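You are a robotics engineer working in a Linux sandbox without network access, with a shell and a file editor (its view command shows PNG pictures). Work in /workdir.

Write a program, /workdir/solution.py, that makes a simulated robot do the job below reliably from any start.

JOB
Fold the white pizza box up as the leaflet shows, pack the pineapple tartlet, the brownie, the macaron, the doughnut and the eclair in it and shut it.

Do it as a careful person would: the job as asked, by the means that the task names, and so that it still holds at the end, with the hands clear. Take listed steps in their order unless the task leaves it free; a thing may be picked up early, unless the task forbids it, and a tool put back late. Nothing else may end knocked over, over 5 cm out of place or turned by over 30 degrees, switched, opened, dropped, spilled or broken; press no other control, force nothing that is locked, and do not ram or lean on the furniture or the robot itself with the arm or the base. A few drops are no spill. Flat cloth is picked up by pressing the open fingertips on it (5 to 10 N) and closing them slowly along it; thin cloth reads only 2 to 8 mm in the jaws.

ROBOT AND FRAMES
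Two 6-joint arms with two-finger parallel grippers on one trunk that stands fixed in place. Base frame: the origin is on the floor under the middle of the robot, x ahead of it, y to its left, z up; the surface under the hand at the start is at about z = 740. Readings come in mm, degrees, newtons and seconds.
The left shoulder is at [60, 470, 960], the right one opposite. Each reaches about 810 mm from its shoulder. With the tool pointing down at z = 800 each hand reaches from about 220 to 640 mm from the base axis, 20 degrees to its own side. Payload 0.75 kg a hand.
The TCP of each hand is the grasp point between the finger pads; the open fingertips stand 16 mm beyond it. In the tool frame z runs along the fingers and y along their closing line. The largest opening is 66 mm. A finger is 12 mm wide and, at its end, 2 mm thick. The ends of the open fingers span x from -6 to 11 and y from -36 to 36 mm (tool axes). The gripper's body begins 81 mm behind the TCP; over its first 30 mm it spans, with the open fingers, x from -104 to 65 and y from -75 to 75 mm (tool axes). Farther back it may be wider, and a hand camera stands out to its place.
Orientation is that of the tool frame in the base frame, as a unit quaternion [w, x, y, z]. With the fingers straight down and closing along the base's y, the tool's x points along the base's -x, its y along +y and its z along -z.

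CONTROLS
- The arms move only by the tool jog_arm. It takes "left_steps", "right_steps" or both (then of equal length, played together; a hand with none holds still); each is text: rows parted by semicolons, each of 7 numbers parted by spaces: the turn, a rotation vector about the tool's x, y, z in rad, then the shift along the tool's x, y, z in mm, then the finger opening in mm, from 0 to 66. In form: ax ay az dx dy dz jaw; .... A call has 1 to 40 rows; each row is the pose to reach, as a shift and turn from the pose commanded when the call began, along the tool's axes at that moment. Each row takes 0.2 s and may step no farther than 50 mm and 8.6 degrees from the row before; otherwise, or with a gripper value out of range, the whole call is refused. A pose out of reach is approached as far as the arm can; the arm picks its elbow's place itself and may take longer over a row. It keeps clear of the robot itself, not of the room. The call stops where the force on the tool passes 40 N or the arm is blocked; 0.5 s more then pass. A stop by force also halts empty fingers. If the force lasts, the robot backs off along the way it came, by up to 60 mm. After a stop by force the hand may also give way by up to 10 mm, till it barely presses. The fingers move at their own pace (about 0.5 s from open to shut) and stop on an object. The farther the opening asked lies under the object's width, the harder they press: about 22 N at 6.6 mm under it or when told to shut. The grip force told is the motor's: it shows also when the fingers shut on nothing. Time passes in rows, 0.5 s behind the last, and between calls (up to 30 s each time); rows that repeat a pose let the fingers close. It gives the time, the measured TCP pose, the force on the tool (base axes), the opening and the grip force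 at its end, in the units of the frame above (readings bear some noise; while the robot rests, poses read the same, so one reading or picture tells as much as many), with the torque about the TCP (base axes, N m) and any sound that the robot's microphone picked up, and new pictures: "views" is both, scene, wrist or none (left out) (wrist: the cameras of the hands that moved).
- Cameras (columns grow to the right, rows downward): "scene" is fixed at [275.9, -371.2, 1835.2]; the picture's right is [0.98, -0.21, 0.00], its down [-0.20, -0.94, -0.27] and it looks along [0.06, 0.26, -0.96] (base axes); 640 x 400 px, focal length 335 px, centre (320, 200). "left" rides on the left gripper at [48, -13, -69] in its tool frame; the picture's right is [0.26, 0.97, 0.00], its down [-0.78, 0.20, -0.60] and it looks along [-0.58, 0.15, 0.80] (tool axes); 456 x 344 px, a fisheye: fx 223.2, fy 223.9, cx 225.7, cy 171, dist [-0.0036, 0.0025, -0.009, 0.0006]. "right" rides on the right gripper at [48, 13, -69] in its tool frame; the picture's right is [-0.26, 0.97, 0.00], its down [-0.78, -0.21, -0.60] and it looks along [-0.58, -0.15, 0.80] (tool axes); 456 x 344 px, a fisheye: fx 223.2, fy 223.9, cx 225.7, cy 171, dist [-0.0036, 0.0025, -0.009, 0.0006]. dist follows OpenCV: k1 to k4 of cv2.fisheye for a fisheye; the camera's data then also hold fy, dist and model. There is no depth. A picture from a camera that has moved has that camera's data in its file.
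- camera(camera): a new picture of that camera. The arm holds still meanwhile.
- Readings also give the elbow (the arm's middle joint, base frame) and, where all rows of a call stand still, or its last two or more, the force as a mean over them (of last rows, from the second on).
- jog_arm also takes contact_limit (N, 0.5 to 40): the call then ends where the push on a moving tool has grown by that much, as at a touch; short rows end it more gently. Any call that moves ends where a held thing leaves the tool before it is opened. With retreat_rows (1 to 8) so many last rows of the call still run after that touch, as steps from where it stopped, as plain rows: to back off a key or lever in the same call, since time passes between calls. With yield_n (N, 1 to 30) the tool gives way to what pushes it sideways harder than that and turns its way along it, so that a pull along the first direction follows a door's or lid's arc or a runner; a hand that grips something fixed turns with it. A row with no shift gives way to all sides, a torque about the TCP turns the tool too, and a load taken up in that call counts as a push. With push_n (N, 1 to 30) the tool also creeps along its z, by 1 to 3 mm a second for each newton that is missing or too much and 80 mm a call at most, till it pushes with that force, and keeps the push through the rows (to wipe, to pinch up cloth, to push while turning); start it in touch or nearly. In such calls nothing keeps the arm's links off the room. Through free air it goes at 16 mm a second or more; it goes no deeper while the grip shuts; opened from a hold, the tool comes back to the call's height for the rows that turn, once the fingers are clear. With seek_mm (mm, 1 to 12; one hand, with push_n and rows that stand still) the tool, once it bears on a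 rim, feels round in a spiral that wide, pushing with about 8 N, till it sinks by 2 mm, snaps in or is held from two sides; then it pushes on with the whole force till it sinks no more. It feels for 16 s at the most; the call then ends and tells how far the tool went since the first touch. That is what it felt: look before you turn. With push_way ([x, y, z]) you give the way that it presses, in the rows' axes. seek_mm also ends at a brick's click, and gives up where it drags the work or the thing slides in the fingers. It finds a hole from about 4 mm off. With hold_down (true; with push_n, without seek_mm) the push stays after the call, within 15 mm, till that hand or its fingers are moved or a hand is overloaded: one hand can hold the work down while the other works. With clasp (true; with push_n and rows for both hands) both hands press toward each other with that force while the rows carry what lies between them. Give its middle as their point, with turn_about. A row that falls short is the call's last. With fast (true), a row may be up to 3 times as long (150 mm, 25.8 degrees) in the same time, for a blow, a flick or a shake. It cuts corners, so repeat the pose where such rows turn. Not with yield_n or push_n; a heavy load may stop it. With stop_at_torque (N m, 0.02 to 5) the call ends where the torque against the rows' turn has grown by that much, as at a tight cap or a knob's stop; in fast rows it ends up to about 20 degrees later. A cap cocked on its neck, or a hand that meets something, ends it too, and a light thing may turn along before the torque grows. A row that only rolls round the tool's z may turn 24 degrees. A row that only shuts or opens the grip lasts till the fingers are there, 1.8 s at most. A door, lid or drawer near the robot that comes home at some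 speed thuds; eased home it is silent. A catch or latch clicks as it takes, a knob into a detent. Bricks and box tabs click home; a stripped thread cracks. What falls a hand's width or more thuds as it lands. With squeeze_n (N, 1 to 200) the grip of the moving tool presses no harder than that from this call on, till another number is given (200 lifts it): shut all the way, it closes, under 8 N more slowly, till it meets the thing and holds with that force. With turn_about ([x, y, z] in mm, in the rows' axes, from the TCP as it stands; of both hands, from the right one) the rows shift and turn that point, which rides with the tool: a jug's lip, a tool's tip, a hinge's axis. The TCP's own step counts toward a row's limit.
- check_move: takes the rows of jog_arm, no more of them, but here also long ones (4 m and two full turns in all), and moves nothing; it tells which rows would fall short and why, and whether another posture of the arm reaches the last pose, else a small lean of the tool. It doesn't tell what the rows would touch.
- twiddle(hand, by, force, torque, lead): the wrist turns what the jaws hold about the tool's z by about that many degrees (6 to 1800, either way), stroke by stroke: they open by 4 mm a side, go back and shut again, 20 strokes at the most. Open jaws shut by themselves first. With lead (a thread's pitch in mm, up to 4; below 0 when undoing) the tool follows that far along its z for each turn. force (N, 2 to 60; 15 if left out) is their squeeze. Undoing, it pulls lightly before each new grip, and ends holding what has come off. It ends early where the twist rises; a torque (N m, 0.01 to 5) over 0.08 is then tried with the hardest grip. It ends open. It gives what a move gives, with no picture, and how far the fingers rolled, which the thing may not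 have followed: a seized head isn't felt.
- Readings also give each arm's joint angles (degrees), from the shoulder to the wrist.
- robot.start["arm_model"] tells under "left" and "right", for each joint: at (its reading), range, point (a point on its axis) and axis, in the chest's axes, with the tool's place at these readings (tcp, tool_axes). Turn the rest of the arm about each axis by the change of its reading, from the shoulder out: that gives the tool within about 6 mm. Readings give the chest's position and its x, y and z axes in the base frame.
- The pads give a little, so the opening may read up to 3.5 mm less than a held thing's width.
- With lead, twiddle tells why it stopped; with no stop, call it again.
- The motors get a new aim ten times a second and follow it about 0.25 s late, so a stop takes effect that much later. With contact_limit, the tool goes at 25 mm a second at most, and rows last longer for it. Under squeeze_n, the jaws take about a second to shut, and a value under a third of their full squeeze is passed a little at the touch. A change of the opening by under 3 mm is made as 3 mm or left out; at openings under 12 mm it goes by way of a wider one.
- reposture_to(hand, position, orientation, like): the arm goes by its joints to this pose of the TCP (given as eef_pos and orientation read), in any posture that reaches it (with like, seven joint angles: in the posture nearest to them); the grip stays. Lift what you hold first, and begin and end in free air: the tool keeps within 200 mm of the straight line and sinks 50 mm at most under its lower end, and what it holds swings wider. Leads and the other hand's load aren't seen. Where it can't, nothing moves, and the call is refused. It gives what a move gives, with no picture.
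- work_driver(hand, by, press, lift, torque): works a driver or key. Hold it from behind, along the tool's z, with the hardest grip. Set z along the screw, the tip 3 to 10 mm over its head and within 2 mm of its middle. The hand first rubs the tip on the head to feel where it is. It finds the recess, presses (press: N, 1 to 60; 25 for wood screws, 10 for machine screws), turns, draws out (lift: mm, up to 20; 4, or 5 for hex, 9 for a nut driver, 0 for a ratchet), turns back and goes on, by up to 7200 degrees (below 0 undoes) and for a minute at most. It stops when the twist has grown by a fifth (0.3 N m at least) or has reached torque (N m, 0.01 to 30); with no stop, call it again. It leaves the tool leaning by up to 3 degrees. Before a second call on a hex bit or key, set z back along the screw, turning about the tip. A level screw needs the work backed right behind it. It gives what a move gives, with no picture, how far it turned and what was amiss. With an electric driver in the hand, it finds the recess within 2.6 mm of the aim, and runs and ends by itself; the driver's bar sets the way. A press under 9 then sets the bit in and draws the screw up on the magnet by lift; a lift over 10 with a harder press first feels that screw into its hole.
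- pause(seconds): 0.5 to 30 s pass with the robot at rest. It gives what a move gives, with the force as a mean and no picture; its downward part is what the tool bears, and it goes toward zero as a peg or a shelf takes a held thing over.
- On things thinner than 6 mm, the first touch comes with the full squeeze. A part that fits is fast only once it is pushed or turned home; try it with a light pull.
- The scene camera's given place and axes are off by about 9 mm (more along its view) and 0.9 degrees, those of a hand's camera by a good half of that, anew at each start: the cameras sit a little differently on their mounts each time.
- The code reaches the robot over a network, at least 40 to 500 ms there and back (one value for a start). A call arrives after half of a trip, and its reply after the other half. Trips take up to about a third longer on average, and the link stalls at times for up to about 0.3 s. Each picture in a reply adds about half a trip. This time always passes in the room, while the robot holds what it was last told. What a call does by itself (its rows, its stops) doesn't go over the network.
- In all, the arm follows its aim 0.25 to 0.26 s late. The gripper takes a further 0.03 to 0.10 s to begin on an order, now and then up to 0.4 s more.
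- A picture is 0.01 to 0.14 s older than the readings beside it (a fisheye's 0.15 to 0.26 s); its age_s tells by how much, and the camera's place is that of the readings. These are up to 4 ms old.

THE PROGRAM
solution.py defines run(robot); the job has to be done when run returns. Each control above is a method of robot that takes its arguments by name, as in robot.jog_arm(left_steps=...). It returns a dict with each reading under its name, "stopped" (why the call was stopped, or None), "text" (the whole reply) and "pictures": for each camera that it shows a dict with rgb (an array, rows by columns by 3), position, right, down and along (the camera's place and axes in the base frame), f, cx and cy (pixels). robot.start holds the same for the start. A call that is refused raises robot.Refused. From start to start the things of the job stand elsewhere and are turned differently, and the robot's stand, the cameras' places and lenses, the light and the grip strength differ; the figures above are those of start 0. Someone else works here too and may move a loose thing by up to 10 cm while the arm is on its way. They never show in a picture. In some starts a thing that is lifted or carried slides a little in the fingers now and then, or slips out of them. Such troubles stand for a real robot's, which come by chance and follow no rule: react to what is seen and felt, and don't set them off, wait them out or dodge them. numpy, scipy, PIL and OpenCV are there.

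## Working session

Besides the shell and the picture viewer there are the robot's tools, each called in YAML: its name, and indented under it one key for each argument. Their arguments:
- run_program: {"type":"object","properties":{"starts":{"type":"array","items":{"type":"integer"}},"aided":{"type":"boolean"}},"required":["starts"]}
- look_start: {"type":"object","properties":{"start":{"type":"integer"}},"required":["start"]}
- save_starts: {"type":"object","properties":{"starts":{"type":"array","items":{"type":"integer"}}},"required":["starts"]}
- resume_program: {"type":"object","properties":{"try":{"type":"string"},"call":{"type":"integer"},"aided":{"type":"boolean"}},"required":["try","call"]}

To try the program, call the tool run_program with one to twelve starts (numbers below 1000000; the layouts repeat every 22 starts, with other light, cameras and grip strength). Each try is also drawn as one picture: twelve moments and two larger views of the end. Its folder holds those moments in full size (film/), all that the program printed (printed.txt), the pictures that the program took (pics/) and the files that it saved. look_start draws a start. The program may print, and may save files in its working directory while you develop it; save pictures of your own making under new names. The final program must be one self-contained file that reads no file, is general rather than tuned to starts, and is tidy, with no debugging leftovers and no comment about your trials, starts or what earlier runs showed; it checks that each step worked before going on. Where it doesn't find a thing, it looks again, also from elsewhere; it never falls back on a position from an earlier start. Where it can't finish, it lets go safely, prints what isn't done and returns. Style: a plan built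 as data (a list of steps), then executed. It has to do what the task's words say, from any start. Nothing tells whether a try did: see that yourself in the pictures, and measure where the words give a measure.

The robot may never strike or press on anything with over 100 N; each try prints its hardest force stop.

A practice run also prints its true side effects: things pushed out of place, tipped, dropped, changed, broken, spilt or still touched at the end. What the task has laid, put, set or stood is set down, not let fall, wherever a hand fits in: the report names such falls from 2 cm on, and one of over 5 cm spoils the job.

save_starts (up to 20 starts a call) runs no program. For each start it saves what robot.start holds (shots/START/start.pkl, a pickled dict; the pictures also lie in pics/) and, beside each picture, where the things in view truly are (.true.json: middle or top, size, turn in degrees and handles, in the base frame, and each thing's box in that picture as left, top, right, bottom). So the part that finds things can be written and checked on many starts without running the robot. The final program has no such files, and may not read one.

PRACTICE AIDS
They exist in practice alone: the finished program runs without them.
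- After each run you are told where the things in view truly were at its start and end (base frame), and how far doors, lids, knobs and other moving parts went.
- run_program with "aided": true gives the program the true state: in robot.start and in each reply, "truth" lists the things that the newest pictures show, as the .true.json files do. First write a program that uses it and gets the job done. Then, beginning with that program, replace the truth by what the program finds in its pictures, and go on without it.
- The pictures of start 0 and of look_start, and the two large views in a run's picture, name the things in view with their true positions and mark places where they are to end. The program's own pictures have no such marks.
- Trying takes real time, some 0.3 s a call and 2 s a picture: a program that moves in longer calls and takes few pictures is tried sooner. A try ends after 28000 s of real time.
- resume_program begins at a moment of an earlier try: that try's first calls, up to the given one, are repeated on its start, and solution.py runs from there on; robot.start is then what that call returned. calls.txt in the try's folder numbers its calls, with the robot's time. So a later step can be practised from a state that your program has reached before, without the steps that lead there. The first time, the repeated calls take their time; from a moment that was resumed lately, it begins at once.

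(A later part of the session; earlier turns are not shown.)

```bash
cd /workdir && cat core/f_folding.py
```

```text
'## Finding and placing the box'
VIEWPOINTS=[{'left':Way((342,90,850),aimed(-50,25),66),'right':Way((342,-360,850),aimed(40,10),66)},
            {'left':Way((442,60,830),aimed(-60,30,80),40),'right':Way((452,-270,830),aimed(60,25,-80),40)},
            {'left':Way((352,30,820),aimed(-40,10,-30),66),'right':Way((352,-290,820),aimed(50,5,20),66)}]
def find_box(rig):
    """Finds the flat blank, and learns the errors of both arms by looking at it from several places."""
    world,sightings,mounted=rig.world,0,set(); world.expect_pose([*WORK_MIDDLE,0],20,5)
    for arm in rig.arms.values(): arm.sync()
    for ways in (None,*VIEWPOINTS):
        if ways: rig.move({side:[way.but(free=True,rest=2)] for side,way in ways.items()})
        shots=[rig.shot(side) for side in HANDS]
        mounted|={shot.camera for shot in shots if world.see_fingers(shot,rig.arms[shot.camera].width)}
        sightings+=bool(world.find(shots) if sightings else world.search(shots[not ways:]+[rig.shot('scene')],160,50))
    if sightings<3: raise Trouble('the box is not to be seen')
    if len(mounted)<2: raise Trouble('the fingers are not to be seen')
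def slide_flat(rig):
    """Drags the blank to its place with the fingertips of both hands."""
    def pressing(side,pose,**more):
        point=rig.at(*spots[side],CARD,pose); out=point-SHOULDER[side]
        return Way(point,aimed(bearing(out),np.clip((length(out[:2])-470)/5,0,42)),14,**more)
    def dragging(side):
        pull=unit(pressing(side,rig.place).at-pressing(side,start).at)*5-8*UP
        return [pressing(side,start+(rig.place-start)*part,force=pull,speed=50) for part in np.linspace(.1,1,10)]
    spots={'left':(0,135 if rig.world.angles['front']<10 else 40),'right':(0,-200)}
    for side,arm in rig.arms.items():
        rig.release(arm); arm.travel(pressing(side,rig.world.pose).up(72,jaw=WIDEST))
    rig.look(*HANDS); start=rig.world.pose.copy()
    rig.move({side:[pressing(side,start).up(20),pressing(side,start,speed=40),pressing(side,start,force=-8*UP,rest=1)] for side in HANDS})
    rig.world.expect_pose(rig.place,12,3); rig.move({side:dragging(side) for side in HANDS})
    rig.move({side:[arm.here,arm.here.up(72,jaw=WIDEST,rest=2)] for side,arm in rig.arms.items()})
ASTRIDE_FRONT=ry(-12)@aimed(-90,0,-90)
def slide_formed(rig):
    """Takes the box to its place by its front wall."""
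    arm,grip=rig.left,(0,103.2,17); rig.park(rig.right); rig.release(arm)
    arm.travel(rig.way(grip,ASTRIDE_FRONT,WIDEST).up(70)); rig.look(*HANDS); way=rig.way(grip,ASTRIDE_FRONT,32)
    arm.go(way.up(50),way.but(speed=60)); arm.go(way.but(jaw=10,pinch=SHUT,rest=4),squeeze_n=15)
    rig.world.expect_pose(rig.place,6,3); way=rig.way(grip,ASTRIDE_FRONT,32)
    arm.go(way.but(jaw=10,pinch=SHUT,speed=70,rest=1)); arm.go(way.but(rest=2),way.up(50),way.up(70,jaw=WIDEST,rest=2),squeeze_n=200)
def bring_to(rig,place):
    """Sees to it that the box stands at the place."""
    rig.place=place
    for _ in range(7):
        if length(rig.world.pose[:2]-place[:2])<9 and abs(rig.world.pose[2]-place[2])<4: return
        (slide_flat if place is FOLDING_PLACE else slide_formed)(rig)
        if not rig.world.find([rig.shot(side) for side in HANDS]): raise Trouble('the box is not to be seen')
    raise Trouble('the box does not come to its place')
def look_at_box(rig):
    """Takes both hands away and looks how the box stands."""
    if not rig.survey(): raise Trouble('the box is not to be seen')
def on_panel(rig,name,spot,**angles):
    """A point of a panel, in the box's frame, were the hinges at these angles."""
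    R,shift=frames(rig.world.pose,{**rig.world.angles,**angles})[name]
    return rig.local(R@spot+shift)
def touching(rig,arm,name,angles,spot,R,jaw=0.,finger=0,off=0.,push=0.,force=(0,0,0),**more):
    """The waypoint that lays a fingertip on a spot of a panel's outer face, were the hinges at these angles."""
    axes,shift=frames(rig.world.pose,{**rig.world.angles,**angles})[name]; inward=axes[:,2]
    way=Way(axes@[*spot,0]+shift,rig.axes@R,jaw,finger,force+inward*push,**more)
    way.R=arm.eased(way.plus(-inward*(off+8))).R
    points=np.vstack([solid.points@A.T+at for solid,A,at in finger_solids(way,(finger,) if finger else (1,-1))])
    points=(points-shift)@axes; way.at-=inward*(CARD/2+off+points[outside(name,points)<1,2].max())
    return way
'## Folding flaps that lie flat'
BASE_BY_LEFT=Hold('left',(0,84,CARD+1),aimed(-75,28,-90),15)
BASE_BY_RIGHT=Hold('right',(0,-42,CARD+1),aimed(90,23,90),19)
BACK_BY_LEFT=Hold('left',(38,-HALF_DEPTH,CARD+3),aimed(-45,35),20,WIDEST,('back','lid'))
class Flap:
    """A flap, and how a hand works on it: at which station of its crease, and turned how.

    Lengths go outward from the crease and up from the table. most_lean is how far the hand can lean back there.
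    """
    def __init__(s,name,side,station,heading,height,roll,tilt=0,most_lean=50):
        s.name,s.side,s.station,s.heading=name,side,station,heading
        s.height,s.roll,s.tilt,s.most_lean=height,roll,tilt,most_lean; s.inner=-np.sign(roll)
        s.pull,s.down=(8,18) if heading else (5,23)
    def way(s,rig,out,up,lean,jaw,finger,inward=0.,down=0.,**more):
        A=rig.axes@rz(s.heading)
        return Way(rig.at(*s.station,up)+A[:,0]*out,A@ry(-lean)@rx(s.tilt)@aimed(0,0,s.roll),jaw,finger,A@[-inward,0,-down],**more)
    def over(s,rig):
        angle=rig.world.angles[s.name]
        return s.way(rig,-8,CARD+max(25,10+s.height*sin(angle)),-3,WIDEST,s.inner,rest=2)
    def approach(s,rig):
        rig.arms[s.side].travel(s.over(rig)); rig.look(s.side)
    def stroke(s,rig):
        """Pins the card down with one fingertip, nips the edge with the other and leans back. Tells if it held.

        A flat flap rises by friction alone, so after each slip the hand pins and nips it harder.
        """
        def pinning(lean,jaw,inward=0.,down=s.down,**more): return s.way(rig,-9,CARD+1.8*max(0,sin(lean)),lean,jaw,s.inner,inward,down,**more)
        def leaning(leans):
            jaw=np.clip(arm.width-1,span-10,span)
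            return [pinning(lean,jaw,s.pull,s.down+6*effort*min(1,(lean-first)/6),pinch=jaw-slack) for lean in leans]
        arm,angle=rig.arms[s.side],max(0,rig.world.angles[s.name]); span=9+s.height*cos(angle); wide,slack=min(WIDEST,span+12),span-21
        first,last,effort=(bearing([span,-CARD-.5]),min(s.most_lean,31),min(3,rig.slips[s.name])) if angle<8 else (0,s.most_lean,0)
        arm.go(pinning(first,wide,down=0).up(5),pinning(first,wide,down=0,speed=25),pinning(first,span+4,down=5,rest=1),pinning(first,span+4,down=18))
        arm.go(pinning(first,span-1,4,pinch=20,rest=4),squeeze_n=9); rig.slips[s.name]+=1
        rig.world.expect(12,**{s.name:max(angle,sprung(last+angle+6))}); rig.world.loosen(5,1.5)
        if arm.width>span-18:
            arm.go(*leaning(first+np.array([.4,.8,1.4,2.2,3.6,6])))
            arm.go(*leaning(np.linspace(first+6,last,12)),squeeze_n=9+4*effort)
        else: last=5
        held=arm.width>span-14; rig.slips[s.name]-=held
        arm.go(pinning(last,min(WIDEST,arm.width+20),down=14),pinning(last*.6,wide,down=8),pinning(5,wide,down=0).up(4),s.over(rig),squeeze_n=200)
        return held
    def behind(s,rig,angle,push=0.,down=0.,off=0.,**more):
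        """The outer finger behind the flap at this angle: its pad on the edge at first, later its tip on the face."""
        edge=np.array([s.height*cos(angle)+CARD/2*sin(angle),s.height*sin(angle)+CARD/2*(1-cos(angle))])
        slope=max(81.4,angle); deep=min(13,(edge[1]-1)/sin(slope)) if angle<90 else np.interp(angle,[165,175],[13,7])
        out,up=edge[0]-deep*cos(slope)+off,edge[1]-deep*sin(slope)+.8
        return s.way(rig,out,up,-3,45,-s.inner,push*sin(angle),down-push*cos(angle),**more)
    def push_over(s,rig,top):
        """Lifts the flap by strokes until a finger fits behind it, and pushes it over to the angle top."""
        arm=rig.arms[s.side]; s.approach(rig)
        for _ in range(7):
            if rig.world.angles[s.name]<28: s.stroke(rig); rig.look(s.side)
        if rig.world.angles[s.name]<28: raise Trouble('the flap does not rise')
        start=min(rig.world.angles[s.name],95); rig.world.expect(25,**{s.name:65}); rig.world.loosen(3,1)
        rising=[s.behind(rig,angle,min(3,(angle-start)*.3),speed=60) for angle in np.linspace(start,100,9)]
        sinking=[s.behind(rig,angle,3,speed=60) for angle in np.arange(115,top-5,15)]
        arm.go(s.behind(rig,start,off=9).up(25),s.behind(rig,start,off=9,speed=60),*rising,*sinking,s.behind(rig,top,3,6*(top>170),speed=40,rest=5))
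def fold_wall(rig,flap):
    """Bends a side wall so far over, against its own ears, that it stays upright."""
    def resting(wall,ear): return {flap.name:wall,'frontEar'+flap.name[-1]:ear,'backEar'+flap.name[-1]:ear}
    arm,world=rig.arms[flap.side],rig.world; bring_to(rig,FOLDING_PLACE); rig.hold(BASE_BY_LEFT); flap.push_over(rig,138)
    world.expect(14,**resting(80,-25))
    for force in (0,13,18,22,22,22,24,24):
        if force: arm.go(flap.behind(rig,bent+1,force*.5,force*.55,rest=8))
        u,_,z=rig.local(arm.here.at); bent=bearing([abs(u)-HALF_WIDTH,z-CARD/2])+1.5
        if bent>157: break
    inside=flap.way(rig,flap.height*.28,flap.height*.72,-3,45,flap.inner,speed=60)
    clear=flap.way(rig,-6,flap.height*.75,-3,45,flap.inner)
    arm.go(*[flap.behind(rig,angle) for angle in np.linspace(bent,85,6)],inside,clear,clear.up(40,jaw=WIDEST,rest=2))
    world.expect(6,**resting(82,-37)); rig.look(*HANDS,otherwise=[resting(68,-8)])
    if world.angles[flap.name]<76: raise Trouble('the wall springs back too far')
def fold_lid_flap(rig,flap,top):
    """Bends a wing or the lip of the lid over to the angle top, from which it springs back to where it is wanted."""
    bring_to(rig,PACKING_PLACE); rig.hold(BACK_BY_LEFT); flap.push_over(rig,top); rest=sprung(top-3)
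    clear=flap.behind(rig,rest-8,off=3)
    rig.arms[flap.side].go(*[flap.behind(rig,angle) for angle in np.linspace(top,rest,5)[1:]],clear,clear.up(40,rest=2))
    rig.world.expect(5,**{flap.name:rest}); rig.look(flap.side,otherwise=[{flap.name:35}])
'## Folding the ears and the front wall'
class Corner:
    """A corner of the box, and the hand that works astride of its side wall and ear, tilted along the wall."""
    def __init__(s,ear,tilt=28):
        s.ear,s.wall,s.tilt=ear,PANELS[ear].parent,tilt; s.across,s.along=np.sign(PANELS[ear].pivot[:2]).astype(int)
        s.side,s.hold=('left',BASE_BY_RIGHT) if s.along>0 else ('right',BASE_BY_LEFT); s.outer=s.across*s.along
    def axes(s,inward=0.): return ry(-s.across*inward)@aimed(-s.along*90,s.tilt)
def lean_wall(rig,corner,goal):
    """Pushes a side wall to the angle goal. Within the play of its crease, from 83 to 93 degrees, it stays so."""
    def astride(angle,face=0,**more):
        u=corner.across*(HALF_WIDTH+38*cos(angle)+face*CARD/2)
        return rig.way((u,corner.along*50,CARD/2+38*sin(angle)),corner.axes(),40,face*corner.outer,**more)
    arm,start,rest=rig.arms[corner.side],rig.world.angles[corner.wall],np.clip(goal,83,92)
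    bring_to(rig,FOLDING_PLACE); rig.hold(corner.hold); arm.travel(astride(start).up(38))
    arm.go(astride(start),astride(goal,np.sign(goal-rest),speed=50,rest=2),astride(rest),astride(rest).up(45,rest=2))
    rig.world.expect(3,**{corner.wall:rest}); rig.look(arm.side)
def fold_ear(rig,corner):
    """Pushes an ear round with one finger, low down and far out, so that its wall does not lean in and jam it."""
    def behind(angle,**more):
        height,reach=np.interp(angle,[-30,10,60,130],[20,13,12,20]),np.interp(angle,[60,130],[46,42])
        spot=(corner.across*(HALF_WIDTH+height),corner.along*(103.3+reach))
        angles={corner.ear:angle,corner.wall:upright+np.interp(angle,[100,150],[0,-3])}
        R=corner.axes(np.interp(angle,[-30,0,60,130],[1,-4,-4,18]))
        return touching(rig,arm,corner.ear,angles,spot,R,np.interp(angle,[60,120],[60,14]),corner.outer,**more)
    arm,world,top=rig.arms[corner.side],rig.world,168.
    if world.angles[corner.wall]>88 and world.angles[corner.ear]<45: lean_wall(rig,corner,68)
    bring_to(rig,FOLDING_PLACE); rig.hold(corner.hold); upright=np.clip(world.angles[corner.wall],80,92)
    arm.travel(behind(min(world.angles[corner.ear],88),off=12).up(60,rest=2)); rig.look(arm.side)
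    start,rest=min(world.angles[corner.ear],88),sprung(top)-3; first=behind(start,off=12,speed=80)
    pushing=[behind(angle,push=1.5,speed=60) for angle in np.linspace(start,top,13)]
    leaving=[behind(angle,off=off) for angle,off in zip(np.linspace(top,rest,5)[1:],(0,2,5,10))]
    world.expect(35,**{corner.ear:40}); world.expect(5,**{corner.wall:upright})
    arm.go(first.up(50),first,*pushing,pushing[-1].but(rest=4)); arm.go(*leaving,leaving[-1].up(60,jaw=50,rest=2))
    world.expect(5,**{corner.ear:90}); rig.look(arm.side,otherwise=[{corner.ear:angle} for angle in (-40,10,55)])
INNER_WALL=Flap('inner','left',(22,INNER_CREASE),90,48.7,90,-14,30)
def raise_front(rig):
    """Lifts the edge of the inner wall, gets a finger under it and takes the whole front up by it."""
    def under(angle,curl=1.,**more):
        angles=dict(front=angle,top=min(9,.6*angle)*curl,inner=lifted+min(22-lifted,angle)*curl)
        spot=(0,INNER_END-np.interp(angle,[0,8,28],[2.6,4.6,22]))
        return touching(rig,arm,'inner',angles,spot,aimed(-90,35,-90),34,1,**more)
    arm,world,lifted=rig.left,rig.world,5.5; bring_to(rig,FOLDING_PLACE); rig.hold(BASE_BY_RIGHT); INNER_WALL.approach(rig)
    if not any(INNER_WALL.stroke(rig) for _ in range(4)): raise Trouble('the edge of the inner wall slips away')
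    world.expect(2,inner=lifted,top=1); rig.look('left')
    arm.go(*arm.route(under(0,off=3).back(22)),under(0,off=3,force=-1.5*UP,speed=40)); world.expect(20,front=30)
    arm.go(*[under(angle,push=1,speed=60) for angle in np.linspace(0,88,17)])
    arm.go(under(75,.7),under(60,.4,off=2),under(45,0,off=5),under(42,0,off=5).back(40,rest=2))
    world.expect(5,front=42); world.expect(3,top=2,inner=8); rig.look('left',otherwise=[dict(front=0)])
def roll_front(rig):
    """Stands the front wall up between the fingers and rolls the inner wall over the ears."""
    def astride(front,roll,off,push=0.,**more):
        angles=dict(front=front,top=roll/2,inner=roll/2); height=np.interp(roll,[60,90,135],[35,30,25])
        span=on_panel(rig,'inner',(0,199,-CARD/2),**angles)-on_panel(rig,'front',(0,HALF_DEPTH+height,-CARD/2-off),**angles)
        R=ry(-np.interp(roll,[90,150],[0,12]))@aimed(-90,np.clip(bearing([-span[1],span[2]]),6,50),-90)
        return touching(rig,arm,'inner',angles,(0,199),R,min(52,length(span)-2),-1,push=push,**{'speed':40,**more})
    arm,world=rig.left,rig.world; front,roll=world.angles['front'],world.angles['top']+world.angles['inner']
    path=[(55,20,8),(70,28,8),(85,36,8),(88,60,5,1),(88,80,4,2),(88,100,3,4),(89,120,2,6),(89,140,1,6)]
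    ready=astride(front,roll,10); world.expect(15,front=60,top=25,inner=25)
    arm.go(*arm.route(ready.plus(rig.axes@[0,45,30])),ready.plus(rig.axes@[0,25,0]),ready.but(speed=60))
    arm.go(*[astride(max(front,a),max(roll,b),*rest) for a,b,*rest in path])
TUCKED,SPRUNG_OUT=dict(front=90,top=87,inner=92),dict(front=51,top=55,inner=55)
def tuck_front(rig):
    """Rolls the inner wall down and rocks it in a pinch: up to ease its tabs over the base, down to push them home."""
    def outer(v,z,jaw,tilt,**more): return rig.way((0,v,z),ry(-12)@aimed(-90,tilt,-90),jaw,1,**more)
    arm,world=rig.left,rig.world; bring_to(rig,FOLDING_PLACE); rig.hold(BASE_BY_RIGHT)
    if world.angles['top']+world.angles['inner']<140: roll_front(rig)
    else: arm.go(*arm.route(outer(114,60,44,3)))
    world.expect(4,**SPRUNG_OUT); world.otherwise=[TUCKED,dict(front=55,top=35,inner=35)]
    arm.go(outer(111,23,40,3,speed=40),outer(111,12,44,4,force=-2*UP,speed=40,rest=1))
    arm.go(*[outer(109,12,jaw,tilt,force=-2*UP,rest=1) for jaw,tilt in ((32,4),(22,0),(17,-5))])
    for _ in range(8):
        if rig.clicks<2: arm.go(*[outer(108.5,12,10,tilt,pinch=SHUT,rest=2) for tilt in (-6,7,-6)],outer(110,12,20,-6,rest=1))
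    clear=outer(118,17,30,0); arm.go(clear,clear.up(55))
    if rig.clicks>=2:
        world.expect(2,**TUCKED); world.otherwise=[]; seat=rig.way((0,101.5,RIM),aimed(-90,10,-90))
        arm.go(seat.up(15),seat.but(speed=40),seat.but(force=-14*UP,rest=1),seat,seat.up(20))
    rig.park(arm); rig.look(*HANDS)
    if rig.clicks<2: raise Trouble('the tabs have not clicked home')
    world.expect(1,**{name:91 for name in HINGES if name.startswith(('side','frontEar'))})
'## The lid'
MIDDLE_BY_LEFT=Hold('left',(0,35,CARD+1),aimed(-90,15,-90),18)
RIM_BY_LEFT=Hold('left',(0,103,RIM),aimed(-90,22,-90),15)
LIP=Flap('lip','right',(0,LID_END),-90,43.7,-90)
def fold_back(rig):
    """Takes the lid up by its lip until the back wall is upright, pulling it taut so that its own crease stays flat."""
    def under(back,lid,lip,jaw,deep=14,pull=0.,**more):
        R,force=aimed(90,np.clip(90-back-lid-lip,20,48),90),rig.axes@[0,-cos(back),sin(back)]*pull
        return touching(rig,arm,'lip',dict(back=back,lid=lid,lip=lip),(0,LID_END-LIP.height+deep),R,jaw,-1,force=force,**more)
    def nipping(back,lid,pull,**more): return under(back,lid,max(10,42-back-lid),3,pull=pull,pinch=SHUT,**more)
    arm,world=rig.right,rig.world; bring_to(rig,PACKING_PLACE); rig.hold(MIDDLE_BY_LEFT)
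    if world.angles['lip']<10 and world.angles['back']+world.angles['lid']<5:
        LIP.approach(rig)
        if not any(LIP.stroke(rig) for _ in range(5)): raise Trouble('the edge of the lip slips away')
        rig.look('right')
    back,lid=(max(0,world.angles[name]) for name in ('back','lid')); first=under(back,lid,6,34,3,off=3,speed=40)
    arm.go(*arm.route(first.back(22,speed=120)),first,nipping(back,lid,0).but(jaw=22,pinch=0,speed=50))
    world.expect(10,back=max(back,12)); world.expect(4,lid=lid); arm.go(nipping(back,lid,0,rest=6),squeeze_n=15)
    if arm.width<.5: raise Trouble('the lip is not between the fingers')
    path=((3,2,6),(10,4,6),(18,6,6),(28,6,6),(40,6,4),(52,6,2),(62,6,0))
    arm.go(*[nipping(max(a,back),b,pull) for a,b,pull in path],slips=0)
    arm.go(under(62,6,12,30,rest=1),under(76,9,12,40,18),under(92,13,12,40,18,rest=2),squeeze_n=200); clear=under(18,0,12,40,off=5)
    arm.go(*[under(angle,4,12,40,18) for angle in (78,62,47,32)],clear,clear.plus(rig.axes@[0,-45,10]))
    world.expect(5,back=24); world.expect(3,lid=2); rig.park(arm); rig.look(*HANDS,otherwise=[dict(back=0,lid=angle) for angle in (0,18)])
def lift_lid(rig):
    """Swings the lid up by a wing, so far that it stays off the table."""
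    def on_wing(back,lid,jaw=3,pinch=SHUT,**more):
        point=on_panel(rig,'wingN',(-LID_HALF_WIDTH-26,-272,0),back=back,lid=lid,wingN=101)
        return rig.way(point,rx(-.39*(back+lid))@ry(8-back/10)@aimed(180,0,-90),jaw,pinch=pinch,**more)
    arm,world=rig.right,rig.world; bring_to(rig,PACKING_PLACE); rig.hold(MIDDLE_BY_LEFT); start=max(0,world.angles['back'])
    arm.travel(on_wing(start,0,WIDEST,0).up(45,rest=2)); rig.look('right')
    arm.go(on_wing(start,0,46,0,speed=50)); arm.go(on_wing(start,0,rest=6),squeeze_n=12); world.expect(7,back=8)
    if arm.width<.5: raise Trouble('the wing is not between the fingers')
    arm.go(*[on_wing(back,back*.05) for back in np.linspace(start+5,82,9)],slips=0)
    arm.go(*[on_wing(back,back*.05) for back in (65,50,35,20)],slips=0); clear=on_wing(20,0,40,0,rest=2)
    arm.go(clear,clear.back(50,rest=2),squeeze_n=200); world.expect(5,back=14); world.expect(3,lid=0)
    rig.park(arm); rig.look(*HANDS,otherwise=[dict(back=0)])
def behind_lid(rig,back,lid,near=False,**more):
    """The right fingertips on the lid's outside: the nearer to its hinge, the farther it has come."""
    spot=(0,LID_END+(178 if near else np.interp(back+lid,[5,30,45,105,155],[5,12,14,60,130])))
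    return touching(rig,rig.right,'lid',dict(back=back,lid=lid),spot,aimed(90,60 if near else 48,90),**more)
def push_lid(rig,path,near=False):
    """Gets behind the lid with the right hand, and pushes it through those angles of the path that lie ahead."""
    back,lid=rig.world.angles['back'],rig.world.angles['lid']; ready=behind_lid(rig,back,lid,near,off=min(9,back/3))
    rig.right.go(*rig.right.route(ready.plus(rig.axes@[0,-55,10])),ready.but(speed=50))
    rig.world.expect(15,back=max(back,35)); rig.world.expect(4+path[-1][1]/3,lid=max(lid,path[-1][1]/2))
    rig.right.go(ready,*[behind_lid(rig,max(a,back),max(b,lid),near) for a,b in path if a>back+3 or b>lid+3])
BACK_WALL_UP=((20,2),(35,4),(45,6),(60,8),(75,11),(91,15))
def raise_back(rig):
    """Pushes the back wall upright by the lid, and lets both down to where they rest."""
    bring_to(rig,PACKING_PLACE); rig.hold(MIDDLE_BY_LEFT); push_lid(rig,BACK_WALL_UP); clear=behind_lid(rig,22,2,off=6)
    rig.right.go(*[behind_lid(rig,back,4) for back in (75,60,45,33)],clear,clear.plus(rig.axes@[0,-55,10]))
    rig.world.expect(4,back=24); rig.world.expect(3,lid=4); rig.park(rig.right); rig.look(*HANDS,otherwise=[dict(back=10,lid=0)])
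def astride_lip(rig,lid,lip,back=87,push=0.,**more):
    """One fingertip on the lid and the other on its lip."""
    spots=(('lid',28),('lip',np.interp(lid,[82,87],[-21,-12])))
    upper,lower=(on_panel(rig,name,(0,LID_END+v,-CARD/2),back=back,lid=lid,lip=lip) for name,v in spots); span=upper-lower
    return rig.way(upper,aimed(-90,bearing([-span[1],span[2]]),-90),length(span),-1,rig.axes@[0,-push,0],**more)
LID_RESTS=[dict(back=back,lid=lid,lip=lip) for back,lid,lip in ((24,4,70),(35,17,70),(47,31,70),(37,48,65),(52,52,65),(52,52,40),(70,58,65),(84,66,70),(86,82,88),(89,92,87))]
def swing_lid_over(rig):
    """The right hand brings the lid over the box. A lid that is bent already is pushed near its hinge at first."""
    left,lid,front=rig.left,rig.world.angles['lid'],rig.way((0,111.5,35),aimed(-90,50,-90),speed=40)
    if lid<35: rig.hold(RIM_BY_LEFT)
    else: left.travel(front.plus(rig.axes@[0,45,20],speed=120)); left.go(front)
    rig.world.otherwise=LID_RESTS; push_lid(rig,BACK_WALL_UP+((92,25),(92,35)),lid>=35)
    if lid>=35: rig.right.go(behind_lid(rig,91,lid+4,speed=50))
    rig.release(left); left.go(left.way.plus(rig.axes@[0,25,15]),rig.way((0,170,150),aimed(-90,20,-90),45))
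    rig.right.go(*[behind_lid(rig,91,max(lid+4,angle),speed=60) for angle in (45,55,62)])
    if length(rig.right.here.at-rig.right.way.at)>20: raise Trouble('the lid is caught on a wall')
    return max(lid+4,62)
def shut_lid(rig):
    """The left hand takes the lid over and tucks its lip in, while the right one keeps the box from sliding back."""
    left,right,world=rig.left,rig.right,rig.world
    if world.angles['back']+world.angles['lid']<115: bring_to(rig,PACKING_PLACE)
    lip=min(world.angles['lip']-18,66); lid=min(swing_lid_over(rig),80)
    ready=astride_lip(rig,lid-2,lip,90); stop=rig.way((0,-111.5,38),aimed(90,48,90),speed=30,rest=2)
    left.go(ready.plus(rig.axes@[0,25,35]),ready.up(10),ready.but(speed=50),astride_lip(rig,max(lid,68),lip,speed=50))
    right.go(right.way.back(14),stop.plus(rig.axes@[0,-10,70],speed=120),stop.plus(rig.axes@[0,-22,10],speed=120),stop)
    path=((68,70,0),(69,95,2),(70,112,3),(72,124,3),(78,124,3),(82,124,3),(85,114,3),(87,104,2))
    left.go(*[astride_lip(rig,max(lid,a),b,push=push,speed=40) for a,b,push in path])
    opened=left.way.but(jaw=46,force=(0,0,0),R=rig.axes@aimed(-90,10,-90)); pressing=rig.way((0,68,RIM),aimed(-90,3,-90),46,-1,speed=40)
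    left.go(opened,pressing,pressing.but(force=-6*UP,rest=3))
    left.go(pressing,pressing.up(30),pressing.plus(rig.axes@[0,60,110],speed=120)); right.go(stop.plus(rig.axes@[0,-40,0],speed=120))
    world.expect(2,**LID_RESTS[-1])
    look_at_box(rig)
```

```bash
cd /workdir && ls runs | tail -8; ls runs/085_start67 runs/086_start67 runs/087* | head -60; sed -n 136,150p runs/085_start67/calls.txt | cut -c1-700; cat build.py; cat inject.py
```

```text
085_start66
085_start67
085_start68
085_start69
085_start70
085_start71
086_start67
087_start67
runs/085_start67:
calls.txt
film
film.png
pics
printed.txt
solution.py

runs/086_start67:
calls.txt
film
film.png
log.txt
pics
printed.txt
see101.pkl
see104.pkl
see106.pkl
see109.pkl
see11.pkl
see114.pkl
see117.pkl
see120.pkl
see123.pkl
see125.pkl
see128.pkl
see131.pkl
see133.pkl
see139.pkl
see14.pkl
see143.pkl
see153.pkl
see18.pkl
see23.pkl
see27.pkl
see32.pkl
see36.pkl
see39.pkl
see45.pkl
see51.pkl
see59.pkl
see64.pkl
see69.pkl
see73.pkl
see76.pkl
see8.pkl
see82.pkl
see88.pkl
see99.pkl
solution.py
st0.pkl
st104.pkl
st109.pkl
st120.pkl
st123.pkl
st128.pkl
st131.pkl
st14.pkl
st143.pkl
st59.pkl
136 317.7 s jog_arm
137 321.6 s jog_arm
138 321.8 s camera
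139 325.7 s jog_arm
140 330.7 s jog_arm
141 333.2 s jog_arm
142 333.4 s camera
143 337.2 s jog_arm
144 342.6 s jog_arm
145 344.9 s jog_arm
146 346.9 s jog_arm
147 347.9 s jog_arm
148 351.2 s jog_arm
149 354.5 s jog_arm
150 357.9 s jog_arm
"""python build.py [MODE(dev|fix[+p]) [resume=060_start3:57] [stop=WORDS] [fails=N]] : core/*.py -> solution.py, formatted; dev appends the logging hooks."""
import ast,sys,glob,io,tokenize,re
WIDTH=120
class Selfish(ast.NodeTransformer):
    def visit_ClassDef(s,node):
        for f in node.body:
            if isinstance(f,ast.FunctionDef) and f.args.args and f.args.args[0].arg=='s':
                for n in ast.walk(f):
                    if isinstance(n,ast.Name) and n.id=='s': n.id='self'
                    if isinstance(n,ast.arg) and n.arg=='s': n.arg='self'
        return node
def tokens(text):
    return [t for t in tokenize.generate_tokens(io.StringIO(text).readline) if t.string.strip()]
def wrap(line):
    """Breaks one logical line inside its brackets, as shallowly as will do."""
    if len(line)<=WIDTH: return [line]
    indent=len(line)-len(line.lstrip()); text=line.strip()
    try: T=tokens(text+(' pass' if text.endswith(':') else ''))
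    except Exception: return [line]
    T=[t for t in T if t.start[1]<len(text)]; breaks=[]; stack=[]; infor=[]; fs=0
    for i,t in enumerate(T):
        if t.type==tokenize.FSTRING_START: fs+=1
        if t.type==tokenize.FSTRING_END: fs-=1; continue
        if fs: continue
        if t.type==tokenize.OP and t.string in '([{': stack.append(t.end[1]); infor.append(False); breaks.append((t.end[1],len(stack),None,6,tuple(stack)))
        elif t.type==tokenize.OP and t.string in ')]}': stack.pop(); infor.pop()
        elif stack and t.string=='for': breaks.append((t.start[1],len(stack),stack[-1],0,tuple(stack))); infor[-1]=True
        elif stack and t.string=='in': infor[-1]=False
        elif stack and t.string==',' and not infor[-1]: breaks.append((T[i+1].start[1],len(stack),stack[-1],1,tuple(stack)))
        elif stack and t.string in ('if','else','and','or'): breaks.append((t.start[1],len(stack),stack[-1],2,tuple(stack)))
        elif stack and t.string in '+-*@&|' and text[t.start[1]-1]==' ' and text[t.end[1]]==' ': breaks.append((t.start[1],len(stack),stack[-1],5,tuple(stack)))
    best={}
    def solve(start,col,cols):
        key=(start,col,tuple(sorted(cols.items())))
        if key in best: return best[key]
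        if col+len(text)-start<=WIDTH: r=(0,[' '*col+text[start:]])
        else:
            r=(1e9,[' '*col+text[start:]])
            options=[b for b in breaks if start<b[0] and col+len(text[start:b[0]].rstrip())<=WIDTH]
            for pos,depth,opener,cost,st in sorted(options,key=lambda b:(b[1]*4+b[3],-b[0]))[:6]:
                c={o:cols[o] if o<=start else col+o-start for o in st}
                if opener is None: c[st[-1]]=max([indent]+[v for o,v in cols.items() if o in st])+4
                k,rest=solve(pos,c[st[-1]],c); k+=10+depth*4+cost+(WIDTH-col-pos+start)/200
                if k<r[0]: r=(k,[' '*col+text[start:pos].rstrip()]+rest)
        best[key]=r; return r
    return solve(0,indent,{})[1]
def table(node):
    v=node.value; head=ast.unparse(node.targets[0])+' = '
    if isinstance(v,ast.Dict): items=[f'{ast.unparse(k)}: {ast.unparse(x)}' for k,x in zip(v.keys,v.values)]; b='{}'
    else: items=[ast.unparse(x) for x in v.elts]; b='[]'
    return [head+b[0]]+['    '+i+',' for i in items]+[b[1]]
def pretty(source):
    tree=Selfish().visit(ast.parse(source)); out=[]; was=None
    for i,node in enumerate(tree.body):
        kind='def' if isinstance(node,(ast.FunctionDef,ast.ClassDef)) else 'import' if isinstance(node,(ast.Import,ast.ImportFrom)) else 'line'
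        if isinstance(node,ast.Expr) and isinstance(node.value,ast.Constant):
            if i==0: out+=['"""'+node.value.value+'"""']; continue
            kind='head'; lines=[('# ---- '+node.value.value[3:]+' ').ljust(WIDTH,'-')]
        else:
            lines=ast.unparse(node).split('\n')
            if isinstance(node,ast.Assign) and isinstance(node.value,(ast.List,ast.Dict)) and len(lines[0])>WIDTH: lines=table(node)
        if was=='head': out+=['']*(1+(kind=='def'))
        elif kind in ('def','head') or was=='def': out+=['','']
        elif lines[0]=='import cv2': out+=['']
        doc=False; nested=None
        for l in lines:
            ind=len(l)-len(l.lstrip())
            if nested is not None and l.strip() and not doc and ind<=nested:
                if out[-1]: out+=['']
                nested=None
            if not doc and re.match(r' +def ',l) and (kind=='def' and (isinstance(node,ast.FunctionDef) or ind>4)): nested=ind
            plain=not doc and '"""' not in l
            if l.count('"""')==1: doc=not doc
            if plain:
                m=re.match(r'(\s*(?:return|[\w., *]+ =) )\((.*)\)$',l)
                if m and len(l)-2<=WIDTH:
                    try:
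                        if isinstance(ast.parse(m[2],mode='eval').body,ast.Tuple) and not m[2].endswith(','): l=m[1]+m[2]
                    except SyntaxError: pass
                out+=wrap(l)
            else: out+=[l]
        was=kind
    text='\n'.join(out)+'\n'
    tree.body=[n for i,n in enumerate(tree.body) if i==0 or not (isinstance(n,ast.Expr) and isinstance(n.value,ast.Constant))]
    assert ast.dump(ast.parse(text))==ast.dump(tree)
    return text
def core(): return pretty('\n'.join(open(f).read() for f in sorted(glob.glob('/workdir/core/*.py'))))
if __name__=='__main__':
    text=core(); print(text.count('\n'),'lines; long:',[i+1 for i,l in enumerate(text.split('\n')) if len(l)>WIDTH])
    if len(sys.argv)>1:
        o=dict(a.split('=') for a in sys.argv[2:])
        text+=f"\nCORE_LINES={text.count(chr(10))+1}\nMODE={sys.argv[1]!r}\nRESUME={o['resume'].split(':') if 'resume' in o else None!r}\nSTOP={o.get('stop')!r}\nMOST_FAILS={o.get('fails',6)}\n"+open('/workdir/hooks.py').read()
    open('/workdir/solution.py','w').write(text)
```

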